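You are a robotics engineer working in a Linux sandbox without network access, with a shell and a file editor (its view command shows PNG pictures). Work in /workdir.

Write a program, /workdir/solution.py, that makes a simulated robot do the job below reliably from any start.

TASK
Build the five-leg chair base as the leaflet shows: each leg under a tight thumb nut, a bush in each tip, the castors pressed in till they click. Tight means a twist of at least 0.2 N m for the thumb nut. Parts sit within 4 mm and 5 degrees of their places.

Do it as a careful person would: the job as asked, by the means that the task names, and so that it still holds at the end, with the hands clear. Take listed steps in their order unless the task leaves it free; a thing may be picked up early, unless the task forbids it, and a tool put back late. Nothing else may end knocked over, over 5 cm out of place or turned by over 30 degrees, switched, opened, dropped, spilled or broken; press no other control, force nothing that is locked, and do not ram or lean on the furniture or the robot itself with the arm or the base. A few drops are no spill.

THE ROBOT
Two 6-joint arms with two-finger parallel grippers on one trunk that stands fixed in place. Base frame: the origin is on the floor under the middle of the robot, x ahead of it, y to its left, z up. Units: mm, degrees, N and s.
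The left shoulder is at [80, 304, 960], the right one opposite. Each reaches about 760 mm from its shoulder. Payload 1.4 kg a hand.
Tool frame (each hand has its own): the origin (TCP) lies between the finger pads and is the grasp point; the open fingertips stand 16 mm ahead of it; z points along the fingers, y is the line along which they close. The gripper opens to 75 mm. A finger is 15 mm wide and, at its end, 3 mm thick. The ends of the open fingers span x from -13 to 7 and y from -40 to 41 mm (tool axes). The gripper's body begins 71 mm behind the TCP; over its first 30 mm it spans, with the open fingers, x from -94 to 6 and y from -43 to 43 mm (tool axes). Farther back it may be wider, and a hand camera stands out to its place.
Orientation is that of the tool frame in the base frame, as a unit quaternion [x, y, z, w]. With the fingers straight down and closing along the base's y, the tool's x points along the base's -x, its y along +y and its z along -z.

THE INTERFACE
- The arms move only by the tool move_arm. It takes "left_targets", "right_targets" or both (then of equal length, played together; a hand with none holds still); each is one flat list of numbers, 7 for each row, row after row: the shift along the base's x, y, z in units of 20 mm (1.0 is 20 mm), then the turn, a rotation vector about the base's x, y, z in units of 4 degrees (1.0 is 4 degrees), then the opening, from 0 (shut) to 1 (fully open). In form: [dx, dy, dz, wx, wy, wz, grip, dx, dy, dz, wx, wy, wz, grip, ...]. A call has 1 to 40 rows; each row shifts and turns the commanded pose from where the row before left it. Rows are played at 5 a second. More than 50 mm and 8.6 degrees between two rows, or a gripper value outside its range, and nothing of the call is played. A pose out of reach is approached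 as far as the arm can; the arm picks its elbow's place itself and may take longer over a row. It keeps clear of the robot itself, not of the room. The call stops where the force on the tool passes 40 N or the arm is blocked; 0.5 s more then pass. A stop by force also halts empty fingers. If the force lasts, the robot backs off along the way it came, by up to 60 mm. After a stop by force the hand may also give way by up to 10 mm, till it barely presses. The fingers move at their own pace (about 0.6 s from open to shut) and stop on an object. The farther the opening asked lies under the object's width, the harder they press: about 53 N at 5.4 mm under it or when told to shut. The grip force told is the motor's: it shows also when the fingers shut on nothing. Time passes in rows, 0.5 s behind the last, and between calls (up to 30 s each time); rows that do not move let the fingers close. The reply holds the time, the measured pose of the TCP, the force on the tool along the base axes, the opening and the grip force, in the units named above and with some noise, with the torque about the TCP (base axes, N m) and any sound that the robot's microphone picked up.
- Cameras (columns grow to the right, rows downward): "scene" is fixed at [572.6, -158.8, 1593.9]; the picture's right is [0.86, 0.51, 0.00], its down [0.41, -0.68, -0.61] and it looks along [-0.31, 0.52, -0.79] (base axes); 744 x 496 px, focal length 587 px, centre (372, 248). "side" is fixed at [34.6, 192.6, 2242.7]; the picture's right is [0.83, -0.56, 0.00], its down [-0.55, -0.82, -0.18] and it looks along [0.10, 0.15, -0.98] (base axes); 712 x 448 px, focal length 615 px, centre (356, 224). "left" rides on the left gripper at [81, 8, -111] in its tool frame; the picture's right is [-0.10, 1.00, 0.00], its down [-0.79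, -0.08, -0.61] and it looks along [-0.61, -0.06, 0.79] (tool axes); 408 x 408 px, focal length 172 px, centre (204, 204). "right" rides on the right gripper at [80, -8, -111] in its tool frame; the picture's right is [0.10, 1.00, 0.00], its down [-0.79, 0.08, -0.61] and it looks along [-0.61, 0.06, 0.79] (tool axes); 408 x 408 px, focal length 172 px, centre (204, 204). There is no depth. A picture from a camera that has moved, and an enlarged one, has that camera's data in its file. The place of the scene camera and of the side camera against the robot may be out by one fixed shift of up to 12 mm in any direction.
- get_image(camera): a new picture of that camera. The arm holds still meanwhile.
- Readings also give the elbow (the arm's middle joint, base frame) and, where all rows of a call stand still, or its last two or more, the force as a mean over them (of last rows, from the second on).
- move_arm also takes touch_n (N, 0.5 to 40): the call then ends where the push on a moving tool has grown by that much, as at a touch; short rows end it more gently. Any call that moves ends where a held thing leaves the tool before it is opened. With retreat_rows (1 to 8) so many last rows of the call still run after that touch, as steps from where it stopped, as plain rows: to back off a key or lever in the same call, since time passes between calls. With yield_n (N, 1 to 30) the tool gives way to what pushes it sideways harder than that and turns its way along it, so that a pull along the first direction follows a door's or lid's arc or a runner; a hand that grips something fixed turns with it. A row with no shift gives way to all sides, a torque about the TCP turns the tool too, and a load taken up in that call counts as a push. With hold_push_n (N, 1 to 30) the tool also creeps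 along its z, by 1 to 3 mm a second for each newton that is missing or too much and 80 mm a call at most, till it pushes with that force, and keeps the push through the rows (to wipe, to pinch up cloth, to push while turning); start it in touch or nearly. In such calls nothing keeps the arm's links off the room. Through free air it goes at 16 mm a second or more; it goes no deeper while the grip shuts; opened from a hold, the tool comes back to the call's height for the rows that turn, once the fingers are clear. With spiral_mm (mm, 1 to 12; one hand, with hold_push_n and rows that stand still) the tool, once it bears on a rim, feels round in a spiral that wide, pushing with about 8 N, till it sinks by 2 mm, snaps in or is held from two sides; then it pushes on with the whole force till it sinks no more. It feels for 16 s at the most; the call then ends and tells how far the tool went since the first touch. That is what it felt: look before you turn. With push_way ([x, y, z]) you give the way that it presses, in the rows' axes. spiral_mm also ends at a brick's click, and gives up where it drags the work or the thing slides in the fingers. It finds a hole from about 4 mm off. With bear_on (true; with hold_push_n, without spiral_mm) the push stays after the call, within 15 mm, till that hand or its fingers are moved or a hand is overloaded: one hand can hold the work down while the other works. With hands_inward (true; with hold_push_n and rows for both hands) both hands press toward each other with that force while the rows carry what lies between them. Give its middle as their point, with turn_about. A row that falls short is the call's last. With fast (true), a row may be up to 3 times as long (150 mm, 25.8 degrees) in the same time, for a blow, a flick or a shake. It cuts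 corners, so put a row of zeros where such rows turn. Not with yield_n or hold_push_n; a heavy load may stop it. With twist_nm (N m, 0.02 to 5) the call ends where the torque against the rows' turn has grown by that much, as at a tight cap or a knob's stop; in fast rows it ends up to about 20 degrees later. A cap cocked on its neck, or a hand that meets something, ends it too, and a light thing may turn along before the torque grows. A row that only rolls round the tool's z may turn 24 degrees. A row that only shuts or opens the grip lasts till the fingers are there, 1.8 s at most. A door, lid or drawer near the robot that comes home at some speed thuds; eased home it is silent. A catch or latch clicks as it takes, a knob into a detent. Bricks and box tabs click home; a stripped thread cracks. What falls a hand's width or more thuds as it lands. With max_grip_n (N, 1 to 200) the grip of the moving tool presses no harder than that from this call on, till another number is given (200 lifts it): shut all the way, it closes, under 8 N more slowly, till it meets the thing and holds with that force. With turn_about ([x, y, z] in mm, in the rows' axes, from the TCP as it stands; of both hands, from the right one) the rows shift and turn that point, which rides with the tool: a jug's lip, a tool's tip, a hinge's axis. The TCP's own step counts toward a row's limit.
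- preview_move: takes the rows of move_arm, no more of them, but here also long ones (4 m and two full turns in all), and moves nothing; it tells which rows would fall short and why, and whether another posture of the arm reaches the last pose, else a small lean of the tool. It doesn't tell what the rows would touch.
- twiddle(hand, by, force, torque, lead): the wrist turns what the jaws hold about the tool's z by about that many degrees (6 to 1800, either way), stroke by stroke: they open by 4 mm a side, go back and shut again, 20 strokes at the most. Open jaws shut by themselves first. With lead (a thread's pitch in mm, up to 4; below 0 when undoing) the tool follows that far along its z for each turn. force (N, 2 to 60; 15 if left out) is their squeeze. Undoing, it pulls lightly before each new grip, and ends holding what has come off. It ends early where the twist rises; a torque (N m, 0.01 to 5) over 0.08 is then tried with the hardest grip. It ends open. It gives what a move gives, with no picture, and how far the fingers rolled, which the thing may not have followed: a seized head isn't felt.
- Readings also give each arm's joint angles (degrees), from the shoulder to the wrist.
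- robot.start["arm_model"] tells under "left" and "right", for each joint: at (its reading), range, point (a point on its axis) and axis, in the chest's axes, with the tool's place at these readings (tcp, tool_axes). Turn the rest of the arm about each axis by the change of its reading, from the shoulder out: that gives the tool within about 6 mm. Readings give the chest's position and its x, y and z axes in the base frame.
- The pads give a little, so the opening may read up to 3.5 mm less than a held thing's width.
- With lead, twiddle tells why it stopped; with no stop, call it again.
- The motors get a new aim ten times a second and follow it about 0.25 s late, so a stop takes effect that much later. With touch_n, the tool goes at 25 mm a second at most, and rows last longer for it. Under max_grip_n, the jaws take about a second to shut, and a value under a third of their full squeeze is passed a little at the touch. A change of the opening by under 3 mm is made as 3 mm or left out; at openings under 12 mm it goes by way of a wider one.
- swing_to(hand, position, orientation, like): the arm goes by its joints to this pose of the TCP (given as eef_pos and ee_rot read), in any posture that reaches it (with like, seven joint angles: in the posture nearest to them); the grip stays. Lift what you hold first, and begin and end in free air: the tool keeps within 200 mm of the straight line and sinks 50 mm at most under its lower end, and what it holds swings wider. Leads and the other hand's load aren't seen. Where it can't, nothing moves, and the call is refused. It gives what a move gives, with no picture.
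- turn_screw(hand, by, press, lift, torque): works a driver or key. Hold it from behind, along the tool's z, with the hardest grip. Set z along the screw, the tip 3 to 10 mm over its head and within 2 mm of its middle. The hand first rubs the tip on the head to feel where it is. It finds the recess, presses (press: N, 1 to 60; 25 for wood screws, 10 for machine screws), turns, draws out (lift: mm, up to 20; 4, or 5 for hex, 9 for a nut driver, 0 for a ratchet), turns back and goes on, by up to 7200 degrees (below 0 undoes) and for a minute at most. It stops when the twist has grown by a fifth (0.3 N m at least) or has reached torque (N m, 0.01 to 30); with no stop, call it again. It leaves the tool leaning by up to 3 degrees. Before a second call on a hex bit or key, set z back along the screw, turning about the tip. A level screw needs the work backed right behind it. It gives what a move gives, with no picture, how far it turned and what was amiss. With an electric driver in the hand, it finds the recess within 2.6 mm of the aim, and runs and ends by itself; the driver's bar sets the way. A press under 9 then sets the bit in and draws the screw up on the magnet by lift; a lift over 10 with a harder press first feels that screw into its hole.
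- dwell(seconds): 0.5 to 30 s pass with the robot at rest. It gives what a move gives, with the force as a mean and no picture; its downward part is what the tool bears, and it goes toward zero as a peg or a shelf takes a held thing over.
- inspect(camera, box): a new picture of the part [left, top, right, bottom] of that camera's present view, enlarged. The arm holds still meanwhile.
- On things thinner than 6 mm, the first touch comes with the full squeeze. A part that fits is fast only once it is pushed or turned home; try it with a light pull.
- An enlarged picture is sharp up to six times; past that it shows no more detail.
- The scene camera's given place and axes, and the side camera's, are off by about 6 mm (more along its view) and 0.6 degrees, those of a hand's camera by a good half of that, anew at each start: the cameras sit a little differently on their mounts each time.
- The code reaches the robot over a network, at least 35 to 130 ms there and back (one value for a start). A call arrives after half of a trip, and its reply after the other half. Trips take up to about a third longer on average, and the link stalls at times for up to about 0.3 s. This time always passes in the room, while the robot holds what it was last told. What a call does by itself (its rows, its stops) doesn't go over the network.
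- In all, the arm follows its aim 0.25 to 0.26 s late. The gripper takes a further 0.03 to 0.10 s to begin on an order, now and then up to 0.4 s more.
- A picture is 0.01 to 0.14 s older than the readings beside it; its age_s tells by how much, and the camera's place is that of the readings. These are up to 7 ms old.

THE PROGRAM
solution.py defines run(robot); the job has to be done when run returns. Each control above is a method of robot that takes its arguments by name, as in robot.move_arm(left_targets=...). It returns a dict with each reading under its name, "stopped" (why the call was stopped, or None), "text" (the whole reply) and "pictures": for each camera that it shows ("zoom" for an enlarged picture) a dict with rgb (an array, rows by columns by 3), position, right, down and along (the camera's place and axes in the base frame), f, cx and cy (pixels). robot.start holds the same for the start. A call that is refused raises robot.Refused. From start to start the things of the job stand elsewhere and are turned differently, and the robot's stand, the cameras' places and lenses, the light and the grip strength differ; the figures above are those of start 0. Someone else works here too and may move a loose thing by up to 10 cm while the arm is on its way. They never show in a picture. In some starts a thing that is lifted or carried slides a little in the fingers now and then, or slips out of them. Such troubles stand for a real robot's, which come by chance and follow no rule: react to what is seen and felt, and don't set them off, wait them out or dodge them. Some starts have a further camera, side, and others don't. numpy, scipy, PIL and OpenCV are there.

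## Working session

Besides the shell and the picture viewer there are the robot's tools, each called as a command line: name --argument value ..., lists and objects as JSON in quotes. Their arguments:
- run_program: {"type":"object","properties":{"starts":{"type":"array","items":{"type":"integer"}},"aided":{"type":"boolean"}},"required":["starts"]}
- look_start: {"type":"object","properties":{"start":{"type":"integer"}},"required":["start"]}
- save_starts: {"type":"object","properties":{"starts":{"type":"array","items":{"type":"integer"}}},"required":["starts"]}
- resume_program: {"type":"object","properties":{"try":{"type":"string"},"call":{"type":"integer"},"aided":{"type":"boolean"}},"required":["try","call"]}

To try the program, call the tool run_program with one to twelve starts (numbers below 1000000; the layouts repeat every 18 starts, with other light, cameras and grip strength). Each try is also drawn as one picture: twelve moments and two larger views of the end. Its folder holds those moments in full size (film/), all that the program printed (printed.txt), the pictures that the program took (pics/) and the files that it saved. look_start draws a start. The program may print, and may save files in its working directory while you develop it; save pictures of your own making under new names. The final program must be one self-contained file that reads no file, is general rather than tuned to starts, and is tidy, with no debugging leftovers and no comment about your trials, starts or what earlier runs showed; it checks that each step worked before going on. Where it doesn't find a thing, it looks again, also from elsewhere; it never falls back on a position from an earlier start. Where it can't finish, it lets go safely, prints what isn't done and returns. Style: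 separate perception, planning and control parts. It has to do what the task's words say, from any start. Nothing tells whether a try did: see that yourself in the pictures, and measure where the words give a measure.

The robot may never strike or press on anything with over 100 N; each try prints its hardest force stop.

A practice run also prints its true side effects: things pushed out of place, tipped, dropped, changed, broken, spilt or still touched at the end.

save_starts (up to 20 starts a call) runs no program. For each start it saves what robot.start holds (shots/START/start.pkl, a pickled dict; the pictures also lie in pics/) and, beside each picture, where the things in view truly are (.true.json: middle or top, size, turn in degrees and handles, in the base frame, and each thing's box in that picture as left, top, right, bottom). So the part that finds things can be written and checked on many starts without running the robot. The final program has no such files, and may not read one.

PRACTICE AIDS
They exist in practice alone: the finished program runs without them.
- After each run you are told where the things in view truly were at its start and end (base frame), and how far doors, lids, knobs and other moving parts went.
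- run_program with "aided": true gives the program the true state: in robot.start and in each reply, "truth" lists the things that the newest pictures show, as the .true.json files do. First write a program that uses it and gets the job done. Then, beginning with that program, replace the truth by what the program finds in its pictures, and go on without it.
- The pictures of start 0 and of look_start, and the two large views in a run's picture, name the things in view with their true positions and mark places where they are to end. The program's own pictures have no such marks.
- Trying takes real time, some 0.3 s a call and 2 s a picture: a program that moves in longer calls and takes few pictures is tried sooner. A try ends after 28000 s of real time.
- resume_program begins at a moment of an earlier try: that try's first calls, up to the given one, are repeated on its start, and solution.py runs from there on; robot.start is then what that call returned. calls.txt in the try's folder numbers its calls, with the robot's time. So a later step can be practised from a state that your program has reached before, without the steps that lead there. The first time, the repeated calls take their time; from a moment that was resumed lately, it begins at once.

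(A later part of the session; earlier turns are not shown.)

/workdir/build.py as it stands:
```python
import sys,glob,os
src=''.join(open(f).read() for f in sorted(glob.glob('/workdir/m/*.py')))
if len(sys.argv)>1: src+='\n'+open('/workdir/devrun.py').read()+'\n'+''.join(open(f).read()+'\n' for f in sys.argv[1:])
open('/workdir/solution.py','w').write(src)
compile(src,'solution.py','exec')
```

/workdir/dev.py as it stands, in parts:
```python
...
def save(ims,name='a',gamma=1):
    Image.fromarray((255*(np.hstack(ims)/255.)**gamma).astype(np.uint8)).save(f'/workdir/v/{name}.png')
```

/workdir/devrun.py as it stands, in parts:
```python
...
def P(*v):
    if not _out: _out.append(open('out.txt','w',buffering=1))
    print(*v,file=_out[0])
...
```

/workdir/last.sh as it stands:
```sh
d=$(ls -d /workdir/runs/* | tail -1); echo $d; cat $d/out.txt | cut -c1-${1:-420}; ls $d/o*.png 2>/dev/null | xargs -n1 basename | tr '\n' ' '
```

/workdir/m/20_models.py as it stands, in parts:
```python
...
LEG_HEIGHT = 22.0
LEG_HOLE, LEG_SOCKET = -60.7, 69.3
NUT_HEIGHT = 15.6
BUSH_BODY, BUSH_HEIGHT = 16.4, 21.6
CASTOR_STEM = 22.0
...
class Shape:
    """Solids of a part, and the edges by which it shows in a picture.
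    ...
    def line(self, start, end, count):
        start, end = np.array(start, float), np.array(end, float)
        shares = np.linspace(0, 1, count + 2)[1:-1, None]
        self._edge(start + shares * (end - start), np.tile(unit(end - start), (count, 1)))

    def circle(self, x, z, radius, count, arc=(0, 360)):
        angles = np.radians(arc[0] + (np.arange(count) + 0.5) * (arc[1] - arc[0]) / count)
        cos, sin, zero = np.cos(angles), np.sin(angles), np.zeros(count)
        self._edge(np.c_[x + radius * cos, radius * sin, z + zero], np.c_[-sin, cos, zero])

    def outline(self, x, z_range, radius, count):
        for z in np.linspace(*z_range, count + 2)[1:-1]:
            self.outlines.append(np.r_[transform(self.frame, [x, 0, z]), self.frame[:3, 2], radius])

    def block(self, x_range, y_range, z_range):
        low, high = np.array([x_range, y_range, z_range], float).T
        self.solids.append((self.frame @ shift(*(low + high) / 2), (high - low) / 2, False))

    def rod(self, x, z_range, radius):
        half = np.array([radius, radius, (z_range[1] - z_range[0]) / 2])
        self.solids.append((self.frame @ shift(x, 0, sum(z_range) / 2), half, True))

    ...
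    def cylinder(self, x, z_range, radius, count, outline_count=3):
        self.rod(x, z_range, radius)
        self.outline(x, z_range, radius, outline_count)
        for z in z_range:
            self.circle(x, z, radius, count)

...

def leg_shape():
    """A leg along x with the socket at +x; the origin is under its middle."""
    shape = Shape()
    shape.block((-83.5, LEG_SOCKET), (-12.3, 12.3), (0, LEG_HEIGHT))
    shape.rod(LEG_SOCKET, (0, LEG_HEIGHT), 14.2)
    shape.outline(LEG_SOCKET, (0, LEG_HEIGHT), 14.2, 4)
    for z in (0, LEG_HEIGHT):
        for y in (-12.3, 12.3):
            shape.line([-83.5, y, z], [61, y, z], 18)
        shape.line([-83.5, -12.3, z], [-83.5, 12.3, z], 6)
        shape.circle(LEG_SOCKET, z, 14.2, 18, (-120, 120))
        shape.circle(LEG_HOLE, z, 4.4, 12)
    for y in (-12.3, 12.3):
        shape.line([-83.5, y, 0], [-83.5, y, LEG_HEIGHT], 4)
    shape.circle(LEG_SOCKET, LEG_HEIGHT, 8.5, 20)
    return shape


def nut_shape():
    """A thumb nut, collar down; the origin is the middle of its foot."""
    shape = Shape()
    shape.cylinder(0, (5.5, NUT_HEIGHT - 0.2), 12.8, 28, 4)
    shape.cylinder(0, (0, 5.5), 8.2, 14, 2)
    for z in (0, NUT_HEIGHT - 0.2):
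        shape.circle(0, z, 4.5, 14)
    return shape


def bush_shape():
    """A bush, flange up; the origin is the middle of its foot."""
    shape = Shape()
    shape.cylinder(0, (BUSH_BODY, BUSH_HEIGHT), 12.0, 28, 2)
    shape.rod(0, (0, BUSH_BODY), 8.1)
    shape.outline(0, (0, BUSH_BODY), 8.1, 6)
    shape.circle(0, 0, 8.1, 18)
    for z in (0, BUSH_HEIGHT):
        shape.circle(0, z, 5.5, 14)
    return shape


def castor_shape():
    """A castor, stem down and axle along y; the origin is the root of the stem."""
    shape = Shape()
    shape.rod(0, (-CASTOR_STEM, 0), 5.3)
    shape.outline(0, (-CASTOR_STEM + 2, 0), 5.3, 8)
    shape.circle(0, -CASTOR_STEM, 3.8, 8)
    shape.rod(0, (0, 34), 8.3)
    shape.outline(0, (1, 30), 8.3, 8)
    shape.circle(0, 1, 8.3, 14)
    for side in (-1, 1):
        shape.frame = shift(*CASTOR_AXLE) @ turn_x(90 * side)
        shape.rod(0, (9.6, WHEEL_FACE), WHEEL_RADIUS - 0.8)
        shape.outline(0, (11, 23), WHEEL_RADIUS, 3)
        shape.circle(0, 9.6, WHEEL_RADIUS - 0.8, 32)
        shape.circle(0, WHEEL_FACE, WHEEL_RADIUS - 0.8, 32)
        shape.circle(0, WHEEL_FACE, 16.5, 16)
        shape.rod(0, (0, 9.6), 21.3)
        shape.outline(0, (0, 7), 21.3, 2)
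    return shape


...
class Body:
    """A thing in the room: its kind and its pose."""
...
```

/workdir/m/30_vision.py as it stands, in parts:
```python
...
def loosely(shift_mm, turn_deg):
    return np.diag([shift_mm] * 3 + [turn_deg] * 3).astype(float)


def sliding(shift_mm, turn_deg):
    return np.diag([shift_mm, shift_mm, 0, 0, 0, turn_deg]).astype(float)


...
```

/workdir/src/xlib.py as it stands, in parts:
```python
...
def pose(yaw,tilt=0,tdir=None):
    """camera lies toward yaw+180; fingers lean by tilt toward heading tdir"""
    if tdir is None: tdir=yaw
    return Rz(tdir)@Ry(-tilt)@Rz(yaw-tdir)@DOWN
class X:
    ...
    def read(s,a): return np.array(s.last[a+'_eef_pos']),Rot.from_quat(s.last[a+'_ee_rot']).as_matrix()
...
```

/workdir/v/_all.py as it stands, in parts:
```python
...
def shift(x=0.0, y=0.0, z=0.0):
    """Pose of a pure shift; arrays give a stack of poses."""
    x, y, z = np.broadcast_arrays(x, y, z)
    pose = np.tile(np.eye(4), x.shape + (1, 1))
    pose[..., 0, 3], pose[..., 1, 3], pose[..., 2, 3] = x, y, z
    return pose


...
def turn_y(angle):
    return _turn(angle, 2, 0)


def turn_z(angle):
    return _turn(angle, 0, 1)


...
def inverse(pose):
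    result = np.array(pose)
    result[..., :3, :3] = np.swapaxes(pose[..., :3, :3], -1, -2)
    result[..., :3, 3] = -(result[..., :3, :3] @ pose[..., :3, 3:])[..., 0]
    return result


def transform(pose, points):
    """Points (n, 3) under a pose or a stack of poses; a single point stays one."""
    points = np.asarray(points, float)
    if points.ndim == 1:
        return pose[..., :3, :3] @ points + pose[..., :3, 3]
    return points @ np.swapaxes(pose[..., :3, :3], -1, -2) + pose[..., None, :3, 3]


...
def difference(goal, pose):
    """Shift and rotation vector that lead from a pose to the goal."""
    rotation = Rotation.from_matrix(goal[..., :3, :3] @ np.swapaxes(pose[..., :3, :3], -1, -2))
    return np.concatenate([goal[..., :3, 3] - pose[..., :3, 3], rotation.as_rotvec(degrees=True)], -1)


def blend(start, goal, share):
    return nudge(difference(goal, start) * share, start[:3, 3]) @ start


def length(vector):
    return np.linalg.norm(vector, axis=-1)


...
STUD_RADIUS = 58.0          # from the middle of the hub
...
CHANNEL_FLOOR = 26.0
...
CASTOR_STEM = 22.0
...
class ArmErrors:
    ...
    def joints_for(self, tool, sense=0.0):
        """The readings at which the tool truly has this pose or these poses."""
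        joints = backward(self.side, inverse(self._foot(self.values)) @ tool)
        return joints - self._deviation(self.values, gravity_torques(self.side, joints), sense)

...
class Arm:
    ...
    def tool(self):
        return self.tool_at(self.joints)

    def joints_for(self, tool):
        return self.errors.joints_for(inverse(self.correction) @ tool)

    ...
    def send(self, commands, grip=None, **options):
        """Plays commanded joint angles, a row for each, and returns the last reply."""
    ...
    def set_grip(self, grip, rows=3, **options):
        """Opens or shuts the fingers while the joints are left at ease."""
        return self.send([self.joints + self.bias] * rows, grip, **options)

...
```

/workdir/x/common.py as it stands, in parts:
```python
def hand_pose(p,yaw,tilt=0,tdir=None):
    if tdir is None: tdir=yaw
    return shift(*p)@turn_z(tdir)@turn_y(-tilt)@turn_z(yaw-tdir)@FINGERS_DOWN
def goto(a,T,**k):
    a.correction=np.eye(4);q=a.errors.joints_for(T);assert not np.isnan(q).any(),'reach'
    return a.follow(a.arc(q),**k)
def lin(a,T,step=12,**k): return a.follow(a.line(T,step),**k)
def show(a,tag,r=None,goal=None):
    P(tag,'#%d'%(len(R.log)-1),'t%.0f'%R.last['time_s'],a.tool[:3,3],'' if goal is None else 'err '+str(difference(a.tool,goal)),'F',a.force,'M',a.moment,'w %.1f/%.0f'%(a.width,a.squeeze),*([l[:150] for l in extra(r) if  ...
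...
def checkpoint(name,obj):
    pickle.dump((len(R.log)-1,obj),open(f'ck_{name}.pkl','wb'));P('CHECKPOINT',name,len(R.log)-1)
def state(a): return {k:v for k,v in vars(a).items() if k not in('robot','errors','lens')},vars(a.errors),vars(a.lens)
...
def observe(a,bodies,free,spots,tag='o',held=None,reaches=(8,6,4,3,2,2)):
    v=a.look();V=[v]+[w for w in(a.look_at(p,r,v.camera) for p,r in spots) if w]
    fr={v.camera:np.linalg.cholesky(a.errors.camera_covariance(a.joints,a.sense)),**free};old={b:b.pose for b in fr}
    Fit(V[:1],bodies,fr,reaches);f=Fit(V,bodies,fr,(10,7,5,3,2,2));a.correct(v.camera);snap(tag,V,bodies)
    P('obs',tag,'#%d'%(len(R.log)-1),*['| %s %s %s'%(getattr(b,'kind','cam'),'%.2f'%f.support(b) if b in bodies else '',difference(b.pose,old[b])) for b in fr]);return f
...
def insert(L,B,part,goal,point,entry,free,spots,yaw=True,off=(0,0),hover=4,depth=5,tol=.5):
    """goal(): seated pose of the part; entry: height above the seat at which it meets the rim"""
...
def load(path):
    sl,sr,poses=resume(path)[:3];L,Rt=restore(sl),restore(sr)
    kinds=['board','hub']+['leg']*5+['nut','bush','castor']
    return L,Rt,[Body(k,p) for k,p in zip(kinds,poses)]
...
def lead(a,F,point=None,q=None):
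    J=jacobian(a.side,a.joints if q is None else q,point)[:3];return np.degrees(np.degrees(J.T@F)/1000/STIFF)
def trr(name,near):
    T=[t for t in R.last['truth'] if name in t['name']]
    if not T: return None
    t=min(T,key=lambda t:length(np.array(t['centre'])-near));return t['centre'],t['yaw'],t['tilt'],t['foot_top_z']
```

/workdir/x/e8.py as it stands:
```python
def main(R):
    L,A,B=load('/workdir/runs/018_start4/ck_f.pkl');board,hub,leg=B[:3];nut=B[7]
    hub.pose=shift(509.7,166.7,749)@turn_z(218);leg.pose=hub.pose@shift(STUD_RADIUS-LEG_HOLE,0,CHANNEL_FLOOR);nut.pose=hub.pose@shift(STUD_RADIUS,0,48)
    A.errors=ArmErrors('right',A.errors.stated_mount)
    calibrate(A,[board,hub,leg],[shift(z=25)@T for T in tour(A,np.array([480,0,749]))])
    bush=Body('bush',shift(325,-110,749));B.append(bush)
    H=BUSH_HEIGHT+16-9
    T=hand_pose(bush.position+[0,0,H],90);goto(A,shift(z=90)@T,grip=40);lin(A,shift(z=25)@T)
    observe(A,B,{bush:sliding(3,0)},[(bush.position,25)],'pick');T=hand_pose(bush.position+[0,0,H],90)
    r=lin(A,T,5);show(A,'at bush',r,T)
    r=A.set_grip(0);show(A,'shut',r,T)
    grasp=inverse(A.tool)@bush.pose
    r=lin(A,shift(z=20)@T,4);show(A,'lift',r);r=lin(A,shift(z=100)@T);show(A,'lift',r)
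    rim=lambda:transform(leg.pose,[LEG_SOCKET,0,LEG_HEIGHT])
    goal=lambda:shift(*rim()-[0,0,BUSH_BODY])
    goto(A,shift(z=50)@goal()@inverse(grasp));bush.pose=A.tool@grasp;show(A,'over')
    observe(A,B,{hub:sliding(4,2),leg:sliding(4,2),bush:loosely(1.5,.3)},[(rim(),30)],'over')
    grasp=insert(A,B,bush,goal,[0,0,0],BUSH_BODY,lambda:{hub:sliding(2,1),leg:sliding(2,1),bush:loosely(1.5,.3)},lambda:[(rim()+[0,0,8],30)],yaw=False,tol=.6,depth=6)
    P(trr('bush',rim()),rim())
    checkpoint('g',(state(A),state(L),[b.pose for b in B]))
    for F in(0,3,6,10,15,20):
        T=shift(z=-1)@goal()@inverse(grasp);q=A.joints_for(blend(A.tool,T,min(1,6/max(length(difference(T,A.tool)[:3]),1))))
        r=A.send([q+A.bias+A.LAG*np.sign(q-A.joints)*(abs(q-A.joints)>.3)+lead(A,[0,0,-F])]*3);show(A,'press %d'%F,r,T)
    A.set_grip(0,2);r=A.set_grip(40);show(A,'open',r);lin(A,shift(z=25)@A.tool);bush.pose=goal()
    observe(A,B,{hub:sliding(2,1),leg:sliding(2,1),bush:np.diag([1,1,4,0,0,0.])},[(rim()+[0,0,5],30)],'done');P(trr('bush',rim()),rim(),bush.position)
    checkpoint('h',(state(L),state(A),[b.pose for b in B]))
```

View /workdir/v/a.png

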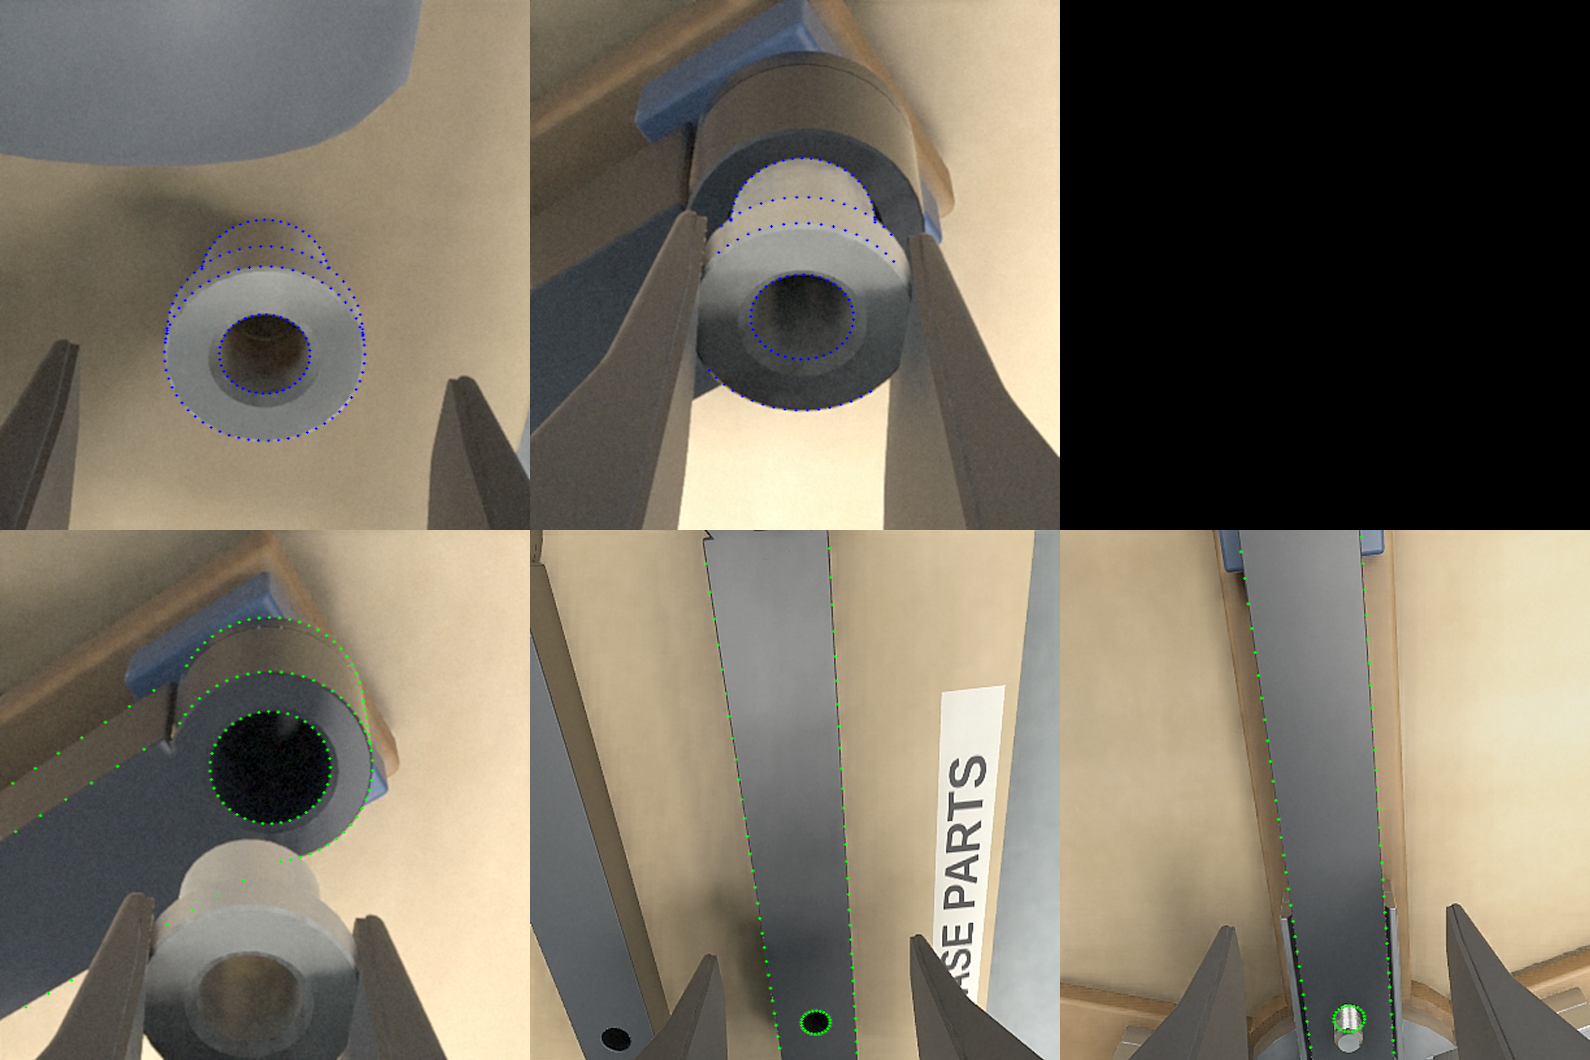

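```bash
cd /workdir; python - <<'E'
s=open('m/20_models.py').read()
a=s.index('def leg_shape');b=s.index('def nut_shape')
s=s[:a]+'''def leg_shape():
    """A leg along x with the socket at +x; the origin is under its middle."""
    shape = Shape()
    shape.block((-83.5, LEG_SOCKET), (-12.45, 12.45), (0, LEG_HEIGHT))
    shape.rod(LEG_SOCKET, (0, LEG_HEIGHT), 14.4)
    shape.outline(LEG_SOCKET, (0, LEG_HEIGHT), 14.4, 4)
    for z in (0, LEG_HEIGHT - 0.3):
        for y in (-12.45, 12.45):
            shape.line([-83.5, y, z], [61, y, z], 18)
        shape.line([-83.5, -12.45, z], [-83.5, 12.45, z], 6)
        shape.circle(LEG_SOCKET, z, 14.4, 18, (-120, 120))
    for y in (-12.45, 12.45):
        shape.line([-83.5, y, 0], [-83.5, y, LEG_HEIGHT], 4)
    for z in (0.8, LEG_HEIGHT - 0.8):
        shape.circle(LEG_HOLE, z, 4.55, 14)
    shape.circle(LEG_SOCKET, LEG_HEIGHT - 1.05, 8.55, 24)
    return shape


'''+s[b:]
a=s.index('def bush_shape');b=s.index('def castor_shape')
s=s[:a]+'''def bush_shape():
    """A bush, flange up; the origin is the middle of its foot."""
    shape = Shape()
    shape.cylinder(0, (BUSH_BODY, BUSH_HEIGHT), 12.04, 28, 2)
    shape.rod(0, (0, BUSH_BODY), 8.45)
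    shape.outline(0, (1, BUSH_BODY), 8.45, 6)
    shape.circle(0, 1.05, 8.45, 22)
    for z in (0, BUSH_HEIGHT - 0.7):
        shape.circle(0, z, 5.45, 16)
    return shape


'''+s[b:]
s=s.replace("BUSH_BODY, BUSH_HEIGHT = 16.4, 21.6","BUSH_BODY, BUSH_HEIGHT = 16.3, 21.5")
open('m/20_models.py','w').write(s)
s=open('x/e8.py').read()
s=s.replace("    bush=Body('bush'","    checkpoint('f2',(state(L),state(A),[b.pose for b in B]))\n    bush=Body('bush'")
open('x/e8.py','w').write(s)
E
python build.py x/common.py x/e8.py
```

```text
(no output)
```

resume_program --try "018_start4" --call 306 --aided true

```text
start 4: the program ran to its end; ended at 531 s after 50 calls; force stops 0; side effects: none; picture: runs/020_start4/film.png
truly, at the start (base frame, mm): base hub middle [490.0, 200.0, 779.0], turned -90.0 degrees; base leg middle [345.0, 544.0, 760.0], turned -90.0 degrees; castor bush middle [325.0, -110.0, 760.0], turned -90.0 degrees; base leg middle [409.0, 544.0, 760.0], turned -90.0 degrees; castor bush middle [374.0, -96.0, 760.0], turned 12.0 degrees; base leg middle [473.0, 544.0, 760.0], turned -90.0 degrees; castor bush middle [483.0, -130.0, 760.0], turned -59.0 degrees; base leg middle [537.0, 544.0, 760.0], turned -90.0 degrees; castor bush middle [548.0, -25.0, 760.0], turned 98.0 degrees; base leg middle [601.0, 544.0, 760.0], turned -90.0 degrees; castor bush middle [636.0, -29.0, 760.0], turned 71.0 degrees; thumb nut middle [325.0, -50.0, 757.0], turned -90.0 degrees; braked castor middle [340.0, -180.0, 788.0], turned 0.0 degrees; thumb nut middle [379.0, -38.0, 757.0], turned 83.0 degrees; braked castor middle [447.0, -213.0, 777.0], turned 40.0 degrees; thumb nut middle [477.0, -50.0, 757.0], turned -90.0 degrees
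truly, at the end (base frame, mm): base hub middle [499.0, 159.0, 779.0], turned -52.0 degrees; base leg middle [416.0, 92.0, 786.0], turned -141.0 degrees; castor bush middle [363.0, 48.0, 792.0], turned -90.0 degrees; base leg middle [409.0, 544.0, 760.0], turned -90.0 degrees; castor bush middle [374.0, -96.0, 760.0], turned 12.0 degrees; base leg middle [473.0, 544.0, 760.0], turned -90.0 degrees; base leg middle [537.0, 544.0, 760.0], turned -90.0 degrees; castor bush middle [605.0, -4.0, 760.0], turned 110.0 degrees; base leg middle [601.0, 544.0, 760.0], turned -90.0 degrees; castor bush middle [636.0, -29.0, 760.0], turned 71.0 degrees; thumb nut middle [464.0, 131.0, 805.0], turned -27.0 degrees; braked castor middle [340.0, -180.0, 788.0], turned 0.0 degrees; thumb nut middle [379.0, -38.0, 757.0], turned 83.0 degrees; braked castor middle [444.0, -215.0, 773.0], turned 45.0 degrees; thumb nut middle [477.0, -50.0, 757.0], turned -90.0 degrees; thumb nut middle [624.0, -76.0, 757.0], turned 37.0 degrees
```

```bash
cd /workdir; sh last.sh 330 | grep -v "fing\|^cal"; tail -1 $(ls -d runs/* | tail -1)/calls.txt | cut -c1-100
```

```text
/workdir/runs/020_start4
[-5.19 -0.02  3.85  0.01 -0.45 -0.07 -0.6   0.75 -0.85 -0.99 -2.17 -4.92 -1.47 -0.13  1.77  0.01  0.09 -0.57  0.04  0.51]
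CHECKPOINT f2 16
obs pick #20 | cam  [ 0.88 -0.67 -1.16  0.12  0.24  0.01] | bush 0.87 [-0.02  0.5   0.    0.    0.    0.  ]
at bush #21 t503 [ 325.18 -110.41  777.03] err [ 0.2  -0.91 -0.47  0.03 -0.11  0.07] F [ 1.8 -0.7  3.1] M [0.01 0.07 0.06] w 40.0/0
shut #22 t504 [ 325.5  -110.82  777.33] err [ 0.52 -1.32 -0.17  0.09 -0.03  0.04] F [-0.6  1.2 -0.5] M [ 0.02  0.02 -0.01] w 22.0/57
lift #23 t506 [ 323.49 -111.59  797.32]  F [ 0.5 -1.1 -3.6] M [ 0.06 -0.04  0.06] w 22.0/57
lift #24 t508 [ 324.93 -110.68  877.  ]  F [ 1.8 -0.8 -3.7] M [ 0.   -0.05  0.04] w 22.0/57
over #25 t512 [361.76  47.28 861.21]  F [ -9.5 -13.1  -1.6] M [ 0.02 -0.07  0.02] w 22.0/57
obs over #27 | cam  [ 1.55 -0.79  0.21  0.1  -0.03  0.02] | hub 0.73 [-0.58 -0.06  0.    0.    0.    0.18] | leg 0.92 [ 0.39 -1.7   0.    0.    0.    1.4 ] | bush 0.77 [ 1.92  0.23 -1.97 -0.39 -0.01  0.  ]
obs high #30 | cam  [-0.49  0.27 -0.15 -0.06  0.01  0.21] | hub 0.77 [-0.09 -0.    0.    0.    0.    0.03] | leg 0.92 [-0.26 -0.03  0.    0.    0.    0.13] | bush 0.78 [-0.84 -0.81  1.2  -0.29 -0.01 -0.  ]
   off [-0.7  -0.81 29.48] [-0.48 -0.03  0.08] in hand [-1.17  0.22 29.2 ] [-0.01 -0.   -1.  ]
hover #31 t516 [363.85  46.89 831.12] err [ 0.8   0.69  0.94  0.15 -0.28 -0.03] F [-0.3  1.3  3.2] M [-0.13 -0.06 -0.06] w 22.0/58
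obs hover #33 | cam  [-0.15 -0.13  0.08  0.   -0.01  0.02] | hub 0.75 [-0.28 -0.09  0.    0.    0.    0.04] | leg 0.91 [-0.08 -0.14  0.    0.    0.    0.  ] | bush 0.80 [-0.1  -0.49  0.55 -0.19  0.07 -0.  ]
   off [ 0.91  0.42 21.79] [-0.04 -0.21 -0.03] in hand [-0.83  0.18 28.72] [-0.02 -0.   -1.  ]
obs hover #36 | cam  [ 0.15  0.02 -0.55 -0.    0.14 -0.07] | hub 0.74 [ 0.19  0.21  0.    0.    0.   -0.02] | leg 0.95 [-0.01  0.28  0.    0.    0.    0.02] | bush 0.80 [-0.07 -0.12 -0.37 -0.1   0.06 -0.  ]
   off [ 1.11  1.24 21.75] [ 0.06 -0.3   0.02] in hand [-0.69  0.18 28.55] [-0.02 -0.   -1.  ]
dip #37 t519 [362.48  46.13 822.33]  F [-5.9 -6.8  3. ] M [-0.03  0.02 -0.02] w 22.0/57
obs dip #39 | cam  [ 0.43  0.12  0.5   0.22 -0.01 -0.  ] | hub 0.78 [0.01 0.36 0.   0.   0.   0.04] | leg 0.94 [-0.08  0.15  0.    0.    0.    0.02] | bush 0.80 [ 0.49  0.54  0.82 -0.01 -0.02  0.  ]
   off [-0.05 -0.5  13.9 ] [-0.76  0.3   0.04] in hand [-0.6   0.15 28.53] [-0.02 -0.   -1.  ]
([363.0, 48.0, 806.0], -90.0, 1, [795.0, 817.0]) [362.7   48.04 797.  ]
CHECKPOINT g 39
press 0 #40 t521 [362.64  47.62 815.38] err [-0.2   0.84  7.17 -0.45  0.11  0.11] F [ 6.8 10.4  2. ] M [-0.04  0.    0.01] w 22.0/57
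press 3 #41 t522 [362.24  47.84 815.07] err [-0.6   1.06  6.86 -0.01 -0.16  0.16] F [7.1 9.8 4.2] M [-0.07  0.11  0.04] w 22.0/57
press 6 #42 t523 [361.55  47.95 814.15] err [-1.29  1.17  5.94 -0.06 -0.09  0.2 ] F [4.9 6.3 8.8] M [-0.01  0.15 -0.06] w 22.0/57
press 10 #43 t524 [361.95  47.44 813.67] err [-0.89  0.66  5.46  0.05 -0.05  0.1 ] F [ 6.   7.3 12.8] M [-0.05  0.2  -0.02] w 22.0/57
press 15 #44 t526 [361.65  46.84 812.26] err [-1.19  0.06  4.05 -0.1   0.07  0.09] F [ 2.6  5.3 19.2] M [-0.02  0.22 -0.06] w 22.0/57
press 20 #45 t527 [361.66  46.75 812.16] err [-1.19 -0.03  3.94 -0.05  0.13  0.08] F [ 2.8  3.9 20. ] M [-0.1   0.14 -0.09] w 22.0/57
open #47 t529 [362.44  47.44 815.39]  F [-3.4 -4.5 -1.2] M [ 0.02 -0.03 -0.02] w 40.0/0
obs done #50 | cam  [ 1.07 -0.91 -0.11 -0.01  0.02 -0.08] | hub 0.78 [ 0.11 -0.44  0.    0.    0.   -0.07] | leg 0.77 [ 2.12  1.3   0.    0.    0.   -0.16] | bush 0.89 [ 0.3  -1.01  1.6   0.    0.    0.  ]
([363.0, 48.0, 792.0], -90.0, 0, [781.0, 803.0]) [364.7   49.49 797.  ] [362.99  47.03 782.3 ]
CHECKPOINT h 50
o020_pick.png o027_over.png o030_high.png o033_hover.png o036_hover.png o039_dip.png o050_done.png 
356 530.7 s inspect
```

```bash
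cd /workdir; python - <<'E'
from PIL import Image
a=Image.open('runs/003_start4/pics/004_zoom.png').convert('RGB').crop((60,0,744,440)).resize((1368,880),Image.BICUBIC)
b=Image.open('runs/003_start4/pics/001_zoom.png').convert('RGB').crop((390,190,540,340)).resize((600,600),Image.BICUBIC)
W=Image.new('RGB',(1968,880));W.paste(a,(0,0));W.paste(b,(1368,0));W.save('v/a.png')
E
cat > x/e9.py <<'E'
def main(R):
    L,A,B=load('/workdir/runs/020_start4/ck_h.pkl');board,hub,leg=B[:3];nut,bush=B[7:9]
    leg.pose=hub.pose@shift(STUD_RADIUS-LEG_HOLE,0,CHANNEL_FLOOR);bush.pose=leg.pose@shift(LEG_SOCKET,0,LEG_HEIGHT-BUSH_BODY)
    cas=Body('castor',shift(325,-180,773)@turn_y(3));B.append(cas)
    G=hand_pose([6,0,42],0)
    lin(A,shift(z=70)@A.tool);T=cas.pose@G;goto(A,shift(z=90)@T,grip=70);lin(A,shift(z=45)@T)
    observe(A,B,{cas:loosely(2,3)},[(cas.position+[10,0,25],50)],'pick');T=cas.pose@G;P(cas.pose,trr('braked',cas.position))
    r=lin(A,T,5);show(A,'at castor',r,T)
    r=A.set_grip(0);show(A,'shut',r,T)
    grasp=inverse(A.tool)@cas.pose
    r=lin(A,shift(z=30)@T,4);show(A,'lift',r);r=lin(A,shift(z=100)@T);show(A,'lift',r)
    rim=lambda:transform(bush.pose,[0,0,BUSH_HEIGHT])
    goal=lambda:shift(*rim())@turn_z(30)
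    goto(A,shift(z=55)@goal()@inverse(grasp));cas.pose=A.tool@grasp;show(A,'over')
    observe(A,B,{hub:sliding(2,1),leg:sliding(2,1),bush:sliding(2,0),cas:loosely(1.5,1.5)},[(rim()+[0,0,30],60)],'over');P(cas.pose,trr('braked',cas.position))
    grasp=insert(A,B,cas,goal,[0,0,-CASTOR_STEM],CASTOR_STEM,lambda:{hub:sliding(2,1),leg:sliding(2,1),bush:sliding(2,0),cas:loosely(1.5,1)},lambda:[(rim()+[0,0,8],30),(rim()+[0,0,40],60)],yaw=False,tol=.6,depth=8)
    P(trr('braked',rim()),rim())
    checkpoint('i',(state(L),state(A),[b.pose for b in B]))
    for F in(0,0,3,6,10,15,20,25,30):
        T=shift(z=-1)@goal()@inverse(grasp);q=A.joints_for(blend(A.tool,T,min(1,6/max(length(difference(T,A.tool)[:3]),1))))
        r=A.send([q+A.bias+A.LAG*np.sign(q-A.joints)*(abs(q-A.joints)>.3)+lead(A,[0,0,-F])]*3);show(A,'press %d'%F,r,T);R.get_image(camera='right');P('    ',trr('braked',rim()))
        if r['stopped']: break
    A.set_grip(0,2);r=A.set_grip(70);show(A,'open',r);lin(A,shift(z=45)@A.tool);cas.pose=goal()
    observe(A,B,{hub:sliding(2,1),leg:sliding(2,1),cas:np.diag([1,1,4,1,1,3.])},[(rim()+[0,0,25],50)],'done');P(trr('braked',rim()),rim(),cas.pose)
    checkpoint('j',(state(L),state(A),[b.pose for b in B]))
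E
python build.py x/common.py x/e9.py
```

```text
(no output)
```

View /workdir/v/a.png

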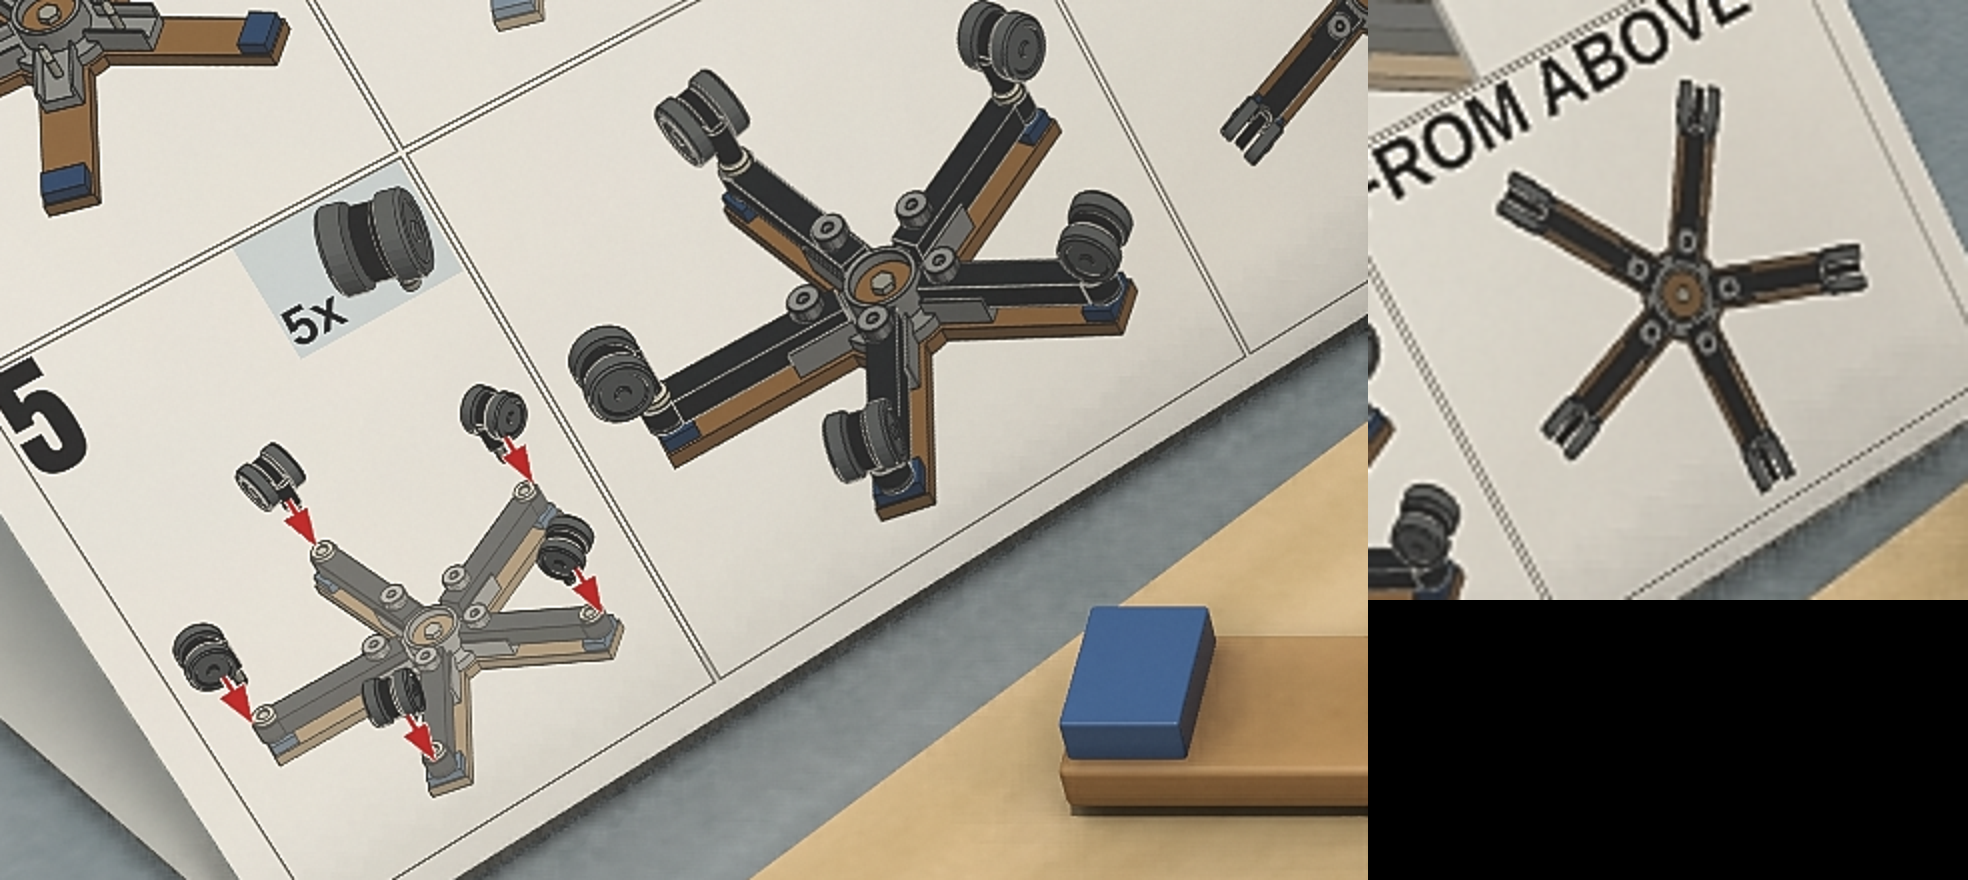

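resume_program --try "020_start4" --call 356 --aided true

```text
start 4: the program ran to its end; ended at 547 s after 9 calls; force stops 0; side effects: star castor wheel is still touched; picture: runs/021_start4/film.png
truly, at the start (base frame, mm): base hub middle [490.0, 200.0, 779.0], turned -90.0 degrees; base leg middle [345.0, 544.0, 760.0], turned -90.0 degrees; castor bush middle [325.0, -110.0, 760.0], turned -90.0 degrees; base leg middle [409.0, 544.0, 760.0], turned -90.0 degrees; castor bush middle [374.0, -96.0, 760.0], turned 12.0 degrees; base leg middle [473.0, 544.0, 760.0], turned -90.0 degrees; castor bush middle [483.0, -130.0, 760.0], turned -59.0 degrees; base leg middle [537.0, 544.0, 760.0], turned -90.0 degrees; castor bush middle [548.0, -25.0, 760.0], turned 98.0 degrees; base leg middle [601.0, 544.0, 760.0], turned -90.0 degrees; castor bush middle [636.0, -29.0, 760.0], turned 71.0 degrees; thumb nut middle [325.0, -50.0, 757.0], turned -90.0 degrees; braked castor middle [340.0, -180.0, 788.0], turned 0.0 degrees; thumb nut middle [379.0, -38.0, 757.0], turned 83.0 degrees; braked castor middle [447.0, -213.0, 777.0], turned 40.0 degrees; thumb nut middle [477.0, -50.0, 757.0], turned -90.0 degrees
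truly, at the end (base frame, mm): base hub middle [499.0, 159.0, 779.0], turned -52.0 degrees; base leg middle [416.0, 92.0, 786.0], turned -141.0 degrees; castor bush middle [363.0, 48.0, 792.0], turned -90.0 degrees; base leg middle [409.0, 544.0, 760.0], turned -90.0 degrees; castor bush middle [374.0, -96.0, 760.0], turned 12.0 degrees; base leg middle [473.0, 544.0, 760.0], turned -90.0 degrees; castor bush middle [483.0, -130.0, 760.0], turned -59.0 degrees; base leg middle [537.0, 544.0, 760.0], turned -90.0 degrees; castor bush middle [605.0, -4.0, 760.0], turned 110.0 degrees; base leg middle [601.0, 544.0, 760.0], turned -90.0 degrees; castor bush middle [636.0, -29.0, 760.0], turned 71.0 degrees; thumb nut middle [464.0, 131.0, 805.0], turned -27.0 degrees; braked castor middle [339.0, -180.0, 888.0], turned 0.0 degrees; thumb nut middle [379.0, -38.0, 757.0], turned 83.0 degrees; braked castor middle [444.0, -215.0, 773.0], turned 45.0 degrees; thumb nut middle [477.0, -50.0, 757.0], turned -90.0 degrees
Traceback (most recent call last):
  File "solution.py", line 1007, in run
    try: main(R)
         ~~~~^^^
  File "solution.py", line 1123, in main
    goto(A,shift(z=55)@goal()@inverse(grasp));cas.pose=A.tool@grasp;show(A,'over')
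    ~~~~^^^^^^^^^^^^^^^^^^^^^^^^^^^^^^^^^^^^^
  File "solution.py", line 1015, in goto
    a.correction=np.eye(4);q=a.errors.joints_for(T);assert not np.isnan(q).any(),'reach'
                                                           ^^^^^^^^^^^^^^^^^^^^^
AssertionError: reach
```

```bash
cd /workdir; sh last.sh 330 | grep -v "fing\|^cal"; tail -1 $(ls -d runs/* | tail -1)/calls.txt | cut -c1-100
```

```text
/workdir/runs/021_start4
obs pick #5 | cam  [-1.78  0.49 -1.01 -0.1  -0.21  0.01] | castor 0.85 [0.17 0.05 0.62 0.74 1.99 0.27]
[[   1.     -0.      0.09  325.17]
 [   0.01    1.     -0.01 -179.95]
 [  -0.09    0.01    1.    773.62]
 [   0.      0.      0.      1.  ]] ([340.0, -180.0, 788.0], 0.0, 3, [751.0, 825.0])
at castor #6 t541 [ 334.46 -179.73  813.56] err [-0.34  0.72 -1.38  0.02 -0.18 -0.08] F [-0.2  1.   3. ] M [-0.12  0.02 -0.06] w 69.8/0
shut #7 t542 [ 334.16 -179.2   813.93] err [-0.64  1.25 -1.   -0.09 -0.24  0.12] F [0.9 0.3 0. ] M [-0.04  0.04  0.01] w 48.2/57
lift #8 t545 [ 334.12 -180.21  844.14]  F [-0.6  0.9 -4.1] M [-0.05 -0.06 -0.01] w 48.2/57
lift #9 t547 [ 333.38 -180.57  913.5 ]  F [-0.6  0.7 -4.2] M [-0.02 -0.07 -0.06] w 48.2/57
Traceback (most recent call last):
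  File "solution.py", line 1007, in run
    try: main(R)
         ~~~~^^^
  File "solution.py", line 1123, in main
    goto(A,shift(z=55)@goal()@inverse(grasp));cas.pose=A.tool@grasp;show(A,'over')
    ~~~~^^^^^^^^^^^^^^^^^^^^^^^^^^^^^^^^^^^^^
  File "solution.py", line 1015, in goto
    a.correction=np.eye(4);q=a.errors.joints_for(T);assert not np.isnan(q).any(),'reach'
                                                           ^^^^^^^^^^^^^^^^^^^^^
AssertionError: reach

o005_pick.png 
365 547.2 s move_arm
```

```bash
cd /workdir; sed -i 's/turn_z(30)/turn_z(-40)/; s/shift(z=55)@goal/shift(z=45)@goal/; s/shift(z=100)@T/shift(z=85)@T/' x/e9.py; python build.py x/common.py x/e9.py
```

```text
(no output)
```

resume_program --try "020_start4" --call 356 --aided true

```text
start 4: the program ran to its end; ended at 586 s after 64 calls; force stops 0; side effects: none; picture: runs/022_start4/film.png
truly, at the start (base frame, mm): base hub middle [490.0, 200.0, 779.0], turned -90.0 degrees; base leg middle [345.0, 544.0, 760.0], turned -90.0 degrees; castor bush middle [325.0, -110.0, 760.0], turned -90.0 degrees; base leg middle [409.0, 544.0, 760.0], turned -90.0 degrees; castor bush middle [374.0, -96.0, 760.0], turned 12.0 degrees; base leg middle [473.0, 544.0, 760.0], turned -90.0 degrees; castor bush middle [483.0, -130.0, 760.0], turned -59.0 degrees; base leg middle [537.0, 544.0, 760.0], turned -90.0 degrees; castor bush middle [548.0, -25.0, 760.0], turned 98.0 degrees; base leg middle [601.0, 544.0, 760.0], turned -90.0 degrees; castor bush middle [636.0, -29.0, 760.0], turned 71.0 degrees; thumb nut middle [325.0, -50.0, 757.0], turned -90.0 degrees; braked castor middle [340.0, -180.0, 788.0], turned 0.0 degrees; thumb nut middle [379.0, -38.0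, 757.0], turned 83.0 degrees; braked castor middle [447.0, -213.0, 777.0], turned 40.0 degrees; thumb nut middle [477.0, -50.0, 757.0], turned -90.0 degrees
truly, at the end (base frame, mm): base hub middle [499.0, 159.0, 779.0], turned -52.0 degrees; base leg middle [416.0, 92.0, 786.0], turned -141.0 degrees; castor bush middle [363.0, 48.0, 792.0], turned -97.0 degrees; base leg middle [409.0, 544.0, 760.0], turned -90.0 degrees; castor bush middle [374.0, -96.0, 760.0], turned 12.0 degrees; base leg middle [473.0, 544.0, 760.0], turned -90.0 degrees; castor bush middle [483.0, -130.0, 760.0], turned -59.0 degrees; base leg middle [537.0, 544.0, 760.0], turned -90.0 degrees; castor bush middle [605.0, -4.0, 760.0], turned 110.0 degrees; base leg middle [601.0, 544.0, 760.0], turned -90.0 degrees; castor bush middle [636.0, -29.0, 760.0], turned 71.0 degrees; thumb nut middle [464.0, 131.0, 805.0], turned -27.0 degrees; braked castor middle [373.0, 40.0, 818.0], turned -39.0 degrees; thumb nut middle [379.0, -38.0, 757.0], turned 83.0 degrees; braked castor middle [444.0, -215.0, 773.0], turned 45.0 degrees; thumb nut middle [477.0, -50.0, 757.0], turned -90.0 degrees
```

```bash
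cd /workdir; sh last.sh 330 | grep -v "fing\|^cal" | tail -n +10; tail -1 $(ls -d runs/* | tail -1)/calls.txt | cut -c1-100
```

```text
lift #9 t547 [ 333.18 -180.68  898.75]  F [-0.6  0.7 -5.1] M [ 0.01 -0.05 -0.01] w 48.2/57
over #10 t551 [363.93  48.03 888.11]  F [-10.1  -9.6  -3.5] M [0.09 0.03 0.05] w 48.2/56
obs over #12 | cam  [ 0.11  0.07 -0.21 -0.05 -0.14  0.05] | hub 0.81 [ 0.29  0.2   0.    0.    0.   -0.03] | leg 0.75 [2.75 0.67 0.   0.   0.   1.49] | bush 0.93 [ 1.86 -2.87  0.    0.    0.    0.  ] | castor 0.85 [ 1.75  0.53  1.27 -0.16  0.77 -0.81]
[[  0.76   0.65   0.02 360.2 ]
 [ -0.65   0.76   0.    51.32]
 [ -0.01  -0.01   1.   848.38]
 [  0.     0.     0.     1.  ]] ([370.0, 44.0, 865.0], -39.0, 2, [829.0, 902.0])
obs high #16 | cam  [-0.56  0.26 -0.35 -0.09  0.07  0.08] | hub 0.83 [-0.1  -0.1   0.    0.    0.   -0.01] | leg 0.75 [1.01 0.82 0.   0.   0.   0.11] | bush 0.94 [-0.03 -0.01  0.    0.    0.    0.  ] | castor 0.76 [-0.88  0.12  0.14 -0.27  0.11  0.09]
   off [-1.82 -0.05 33.36] [-0.49  0.74 -0.24] in hand [ 5.52 -0.03 39.2 ] [-0.01  0.01 -1.  ]
hover #17 t554 [366.71  45.1  865.92] err [-0.06  1.   -1.56 -0.06  0.27  0.13] F [8.9 9.1 0.2] M [-0.02  0.07 -0.05] w 48.2/57
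obs hover #20 | cam  [-0.06 -0.3  -0.05 -0.04  0.04  0.02] | hub 0.82 [ 0.05 -0.18  0.    0.    0.   -0.04] | leg 0.73 [ 0.33  0.07  0.    0.    0.   -0.1 ] | bush 0.91 [ 0.04 -0.05  0.    0.    0.    0.  ] | castor 0.77 [-0.13 -0.1   0.01  0.54  0.23 -0.15]
   off [-0.62  1.1  24.46] [ 0.48  0.51 -0.02] in hand [ 5.67  0.2  39.13] [-0.02  0.   -1.  ]
obs hover #32 | cam  [-1.21  0.83  0.8   0.15 -0.06  0.22] | hub 0.81 [0.08 0.25 0.   0.   0.   0.04] | leg 0.72 [-0.06 -0.02  0.    0.    0.    0.02] | bush 0.94 [0.11 0.08 0.   0.   0.   0.  ] | castor 0.78 [-0.86  1.29  0.69 -0.18 -0.13  0.39]
   off [-0.22  1.09 24.32] [-0.16 -0.07  0.45] in hand [ 5.54  0.08 39.21] [-0.02  0.01 -1.  ]
obs hover #37 | cam  [ 0.02 -0.31 -0.21 -0.1  -0.06 -0.02] | hub 0.82 [-0.01 -0.29  0.    0.    0.   -0.02] | leg 0.73 [-0.14 -0.28  0.    0.    0.   -0.05] | bush 0.94 [-0.08 -0.21  0.    0.    0.    0.  ] | castor 0.79 [ 0.12 -0.37  0.11  0.28 -0.01 -0.18]
   off [ 0.57  0.67 24.31] [ 0.03 -0.2   0.26] in hand [ 5.7   0.23 39.02] [-0.02  0.   -1.  ]
dip #38 t571 [366.33  44.39 854.28]  F [-4.3 -4.2  0.6] M [-0.03 -0.01  0.03] w 48.2/57
obs dip #41 | cam  [-0.12  0.44 -0.83 -0.05 -0.08  0.  ] | hub 0.82 [-0.1   0.17  0.    0.    0.    0.03] | leg 0.69 [-0.44 -0.13  0.    0.    0.    0.08] | bush 0.87 [-0.45  0.05  0.    0.    0.    0.  ] | castor 0.77 [-0.22  0.68 -0.4   0.25  0.08  0.26]
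   off [-0.87  0.43 12.54] [-0.34  0.7   0.53] in hand [ 6.16  0.3  38.7 ] [-0.03  0.   -1.  ]
([372.0, 40.0, 831.0], -38.0, 3, [794.0, 868.0]) [362.78  47.37 802.2 ]
CHECKPOINT i 41
press 0 #42 t572 [367.75  45.72 850.49] err [ 1.29  1.79 10.43  0.06  0.38  0.09] F [3.  3.  1.2] M [-0.07  0.06  0.02] w 48.2/56
     ([373.0, 41.0, 827.0], -39.0, 3, [791.0, 864.0])
press 0 #44 t574 [366.96  45.78 846.38] err [0.5  1.85 6.32 0.04 0.26 0.2 ] F [5.5 3.9 0.7] M [-0.04  0.07  0.09] w 48.2/56
     ([372.0, 41.0, 823.0], -39.0, 3, [787.0, 860.0])
press 3 #46 t575 [367.88  44.65 841.77] err [ 1.42  0.73  1.7  -0.04 -0.1   0.05] F [8.5 6.5 1.5] M [0.07 0.09 0.05] w 48.2/56
     ([373.0, 40.0, 819.0], -39.0, 0, [783.0, 854.0])
press 6 #48 t576 [368.16  43.95 841.19] err [ 1.7   0.02  1.12  0.08 -0.37 -0.02] F [7.8 6.5 4.6] M [-0.01  0.07  0.05] w 48.2/57
     ([373.0, 40.0, 819.0], -39.0, 0, [783.0, 854.0])
press 10 #50 t577 [368.39  42.86 840.08] err [ 1.93 -1.07  0.01 -0.15 -0.26 -0.  ] F [-3.7 -4.1  7.5] M [ 0.06 -0.04  0.02] w 48.2/57
     ([373.0, 40.0, 819.0], -39.0, 0, [783.0, 854.0])
press 15 #52 t578 [368.28  42.65 839.08] err [ 1.82 -1.28 -0.99 -0.29 -0.28 -0.07] F [-2.1 -1.2 12.2] M [ 0.   -0.08  0.06] w 48.2/57
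     ([373.0, 40.0, 819.0], -39.0, 0, [783.0, 854.0])
press 20 #54 t580 [368.51  41.96 837.96] err [ 2.05 -1.97 -2.1  -0.41 -0.21 -0.11] F [-0.3 -0.8 15.3] M [ 0.03 -0.02  0.03] w 48.2/57
     ([373.0, 40.0, 818.0], -39.0, 2, [782.0, 854.0])
press 25 #56 t581 [369.1   41.35 837.07] err [ 2.64 -2.57 -3.   -0.43 -0.27 -0.2 ] F [ 1.9  1.  19.4] M [0.05 0.03 0.05] w 48.2/56
     ([374.0, 39.0, 818.0], -39.0, 3, [781.0, 855.0])
press 30 #58 t582 [367.43  41.75 835.9 ] err [ 0.97 -2.17 -4.17 -0.29  0.19 -0.29] F [-3.5 -2.2 24.3] M [ 0.12 -0.28 -0.06] w 48.4/57 heard: snap
     ([373.0, 40.0, 818.0], -39.0, 0, [782.0, 853.0])
open #61 t584 [368.21  43.84 840.67]  F [-3.9 -3.5 -1.7] M [ 0.02 -0.02  0.01] w 70.4/0
obs done #64 | cam  [ 0.49 -1.72  0.5   0.14  0.07  0.03] | hub 0.80 [-0.19 -0.31  0.    0.    0.    0.04] | leg 0.74 [0.87 0.31 0.   0.   0.   0.18] | castor 0.88 [ 0.12 -0.43  0.19  0.66  1.19  0.43]
([373.0, 40.0, 818.0], -39.0, 0, [782.0, 853.0]) [362.78  47.37 802.2 ] [[  0.77   0.64   0.02 362.9 ]
 [ -0.64   0.77  -0.01  46.94]
 [ -0.02  -0.     1.   802.39]
 [  0.     0.     0.     1.  ]]
CHECKPOINT j 64
o005_pick.png o012_over.png o016_high.png o020_hover.png o032_hover.png o037_hover.png o041_dip.png o064_done.png 
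420 586.4 s inspect
```

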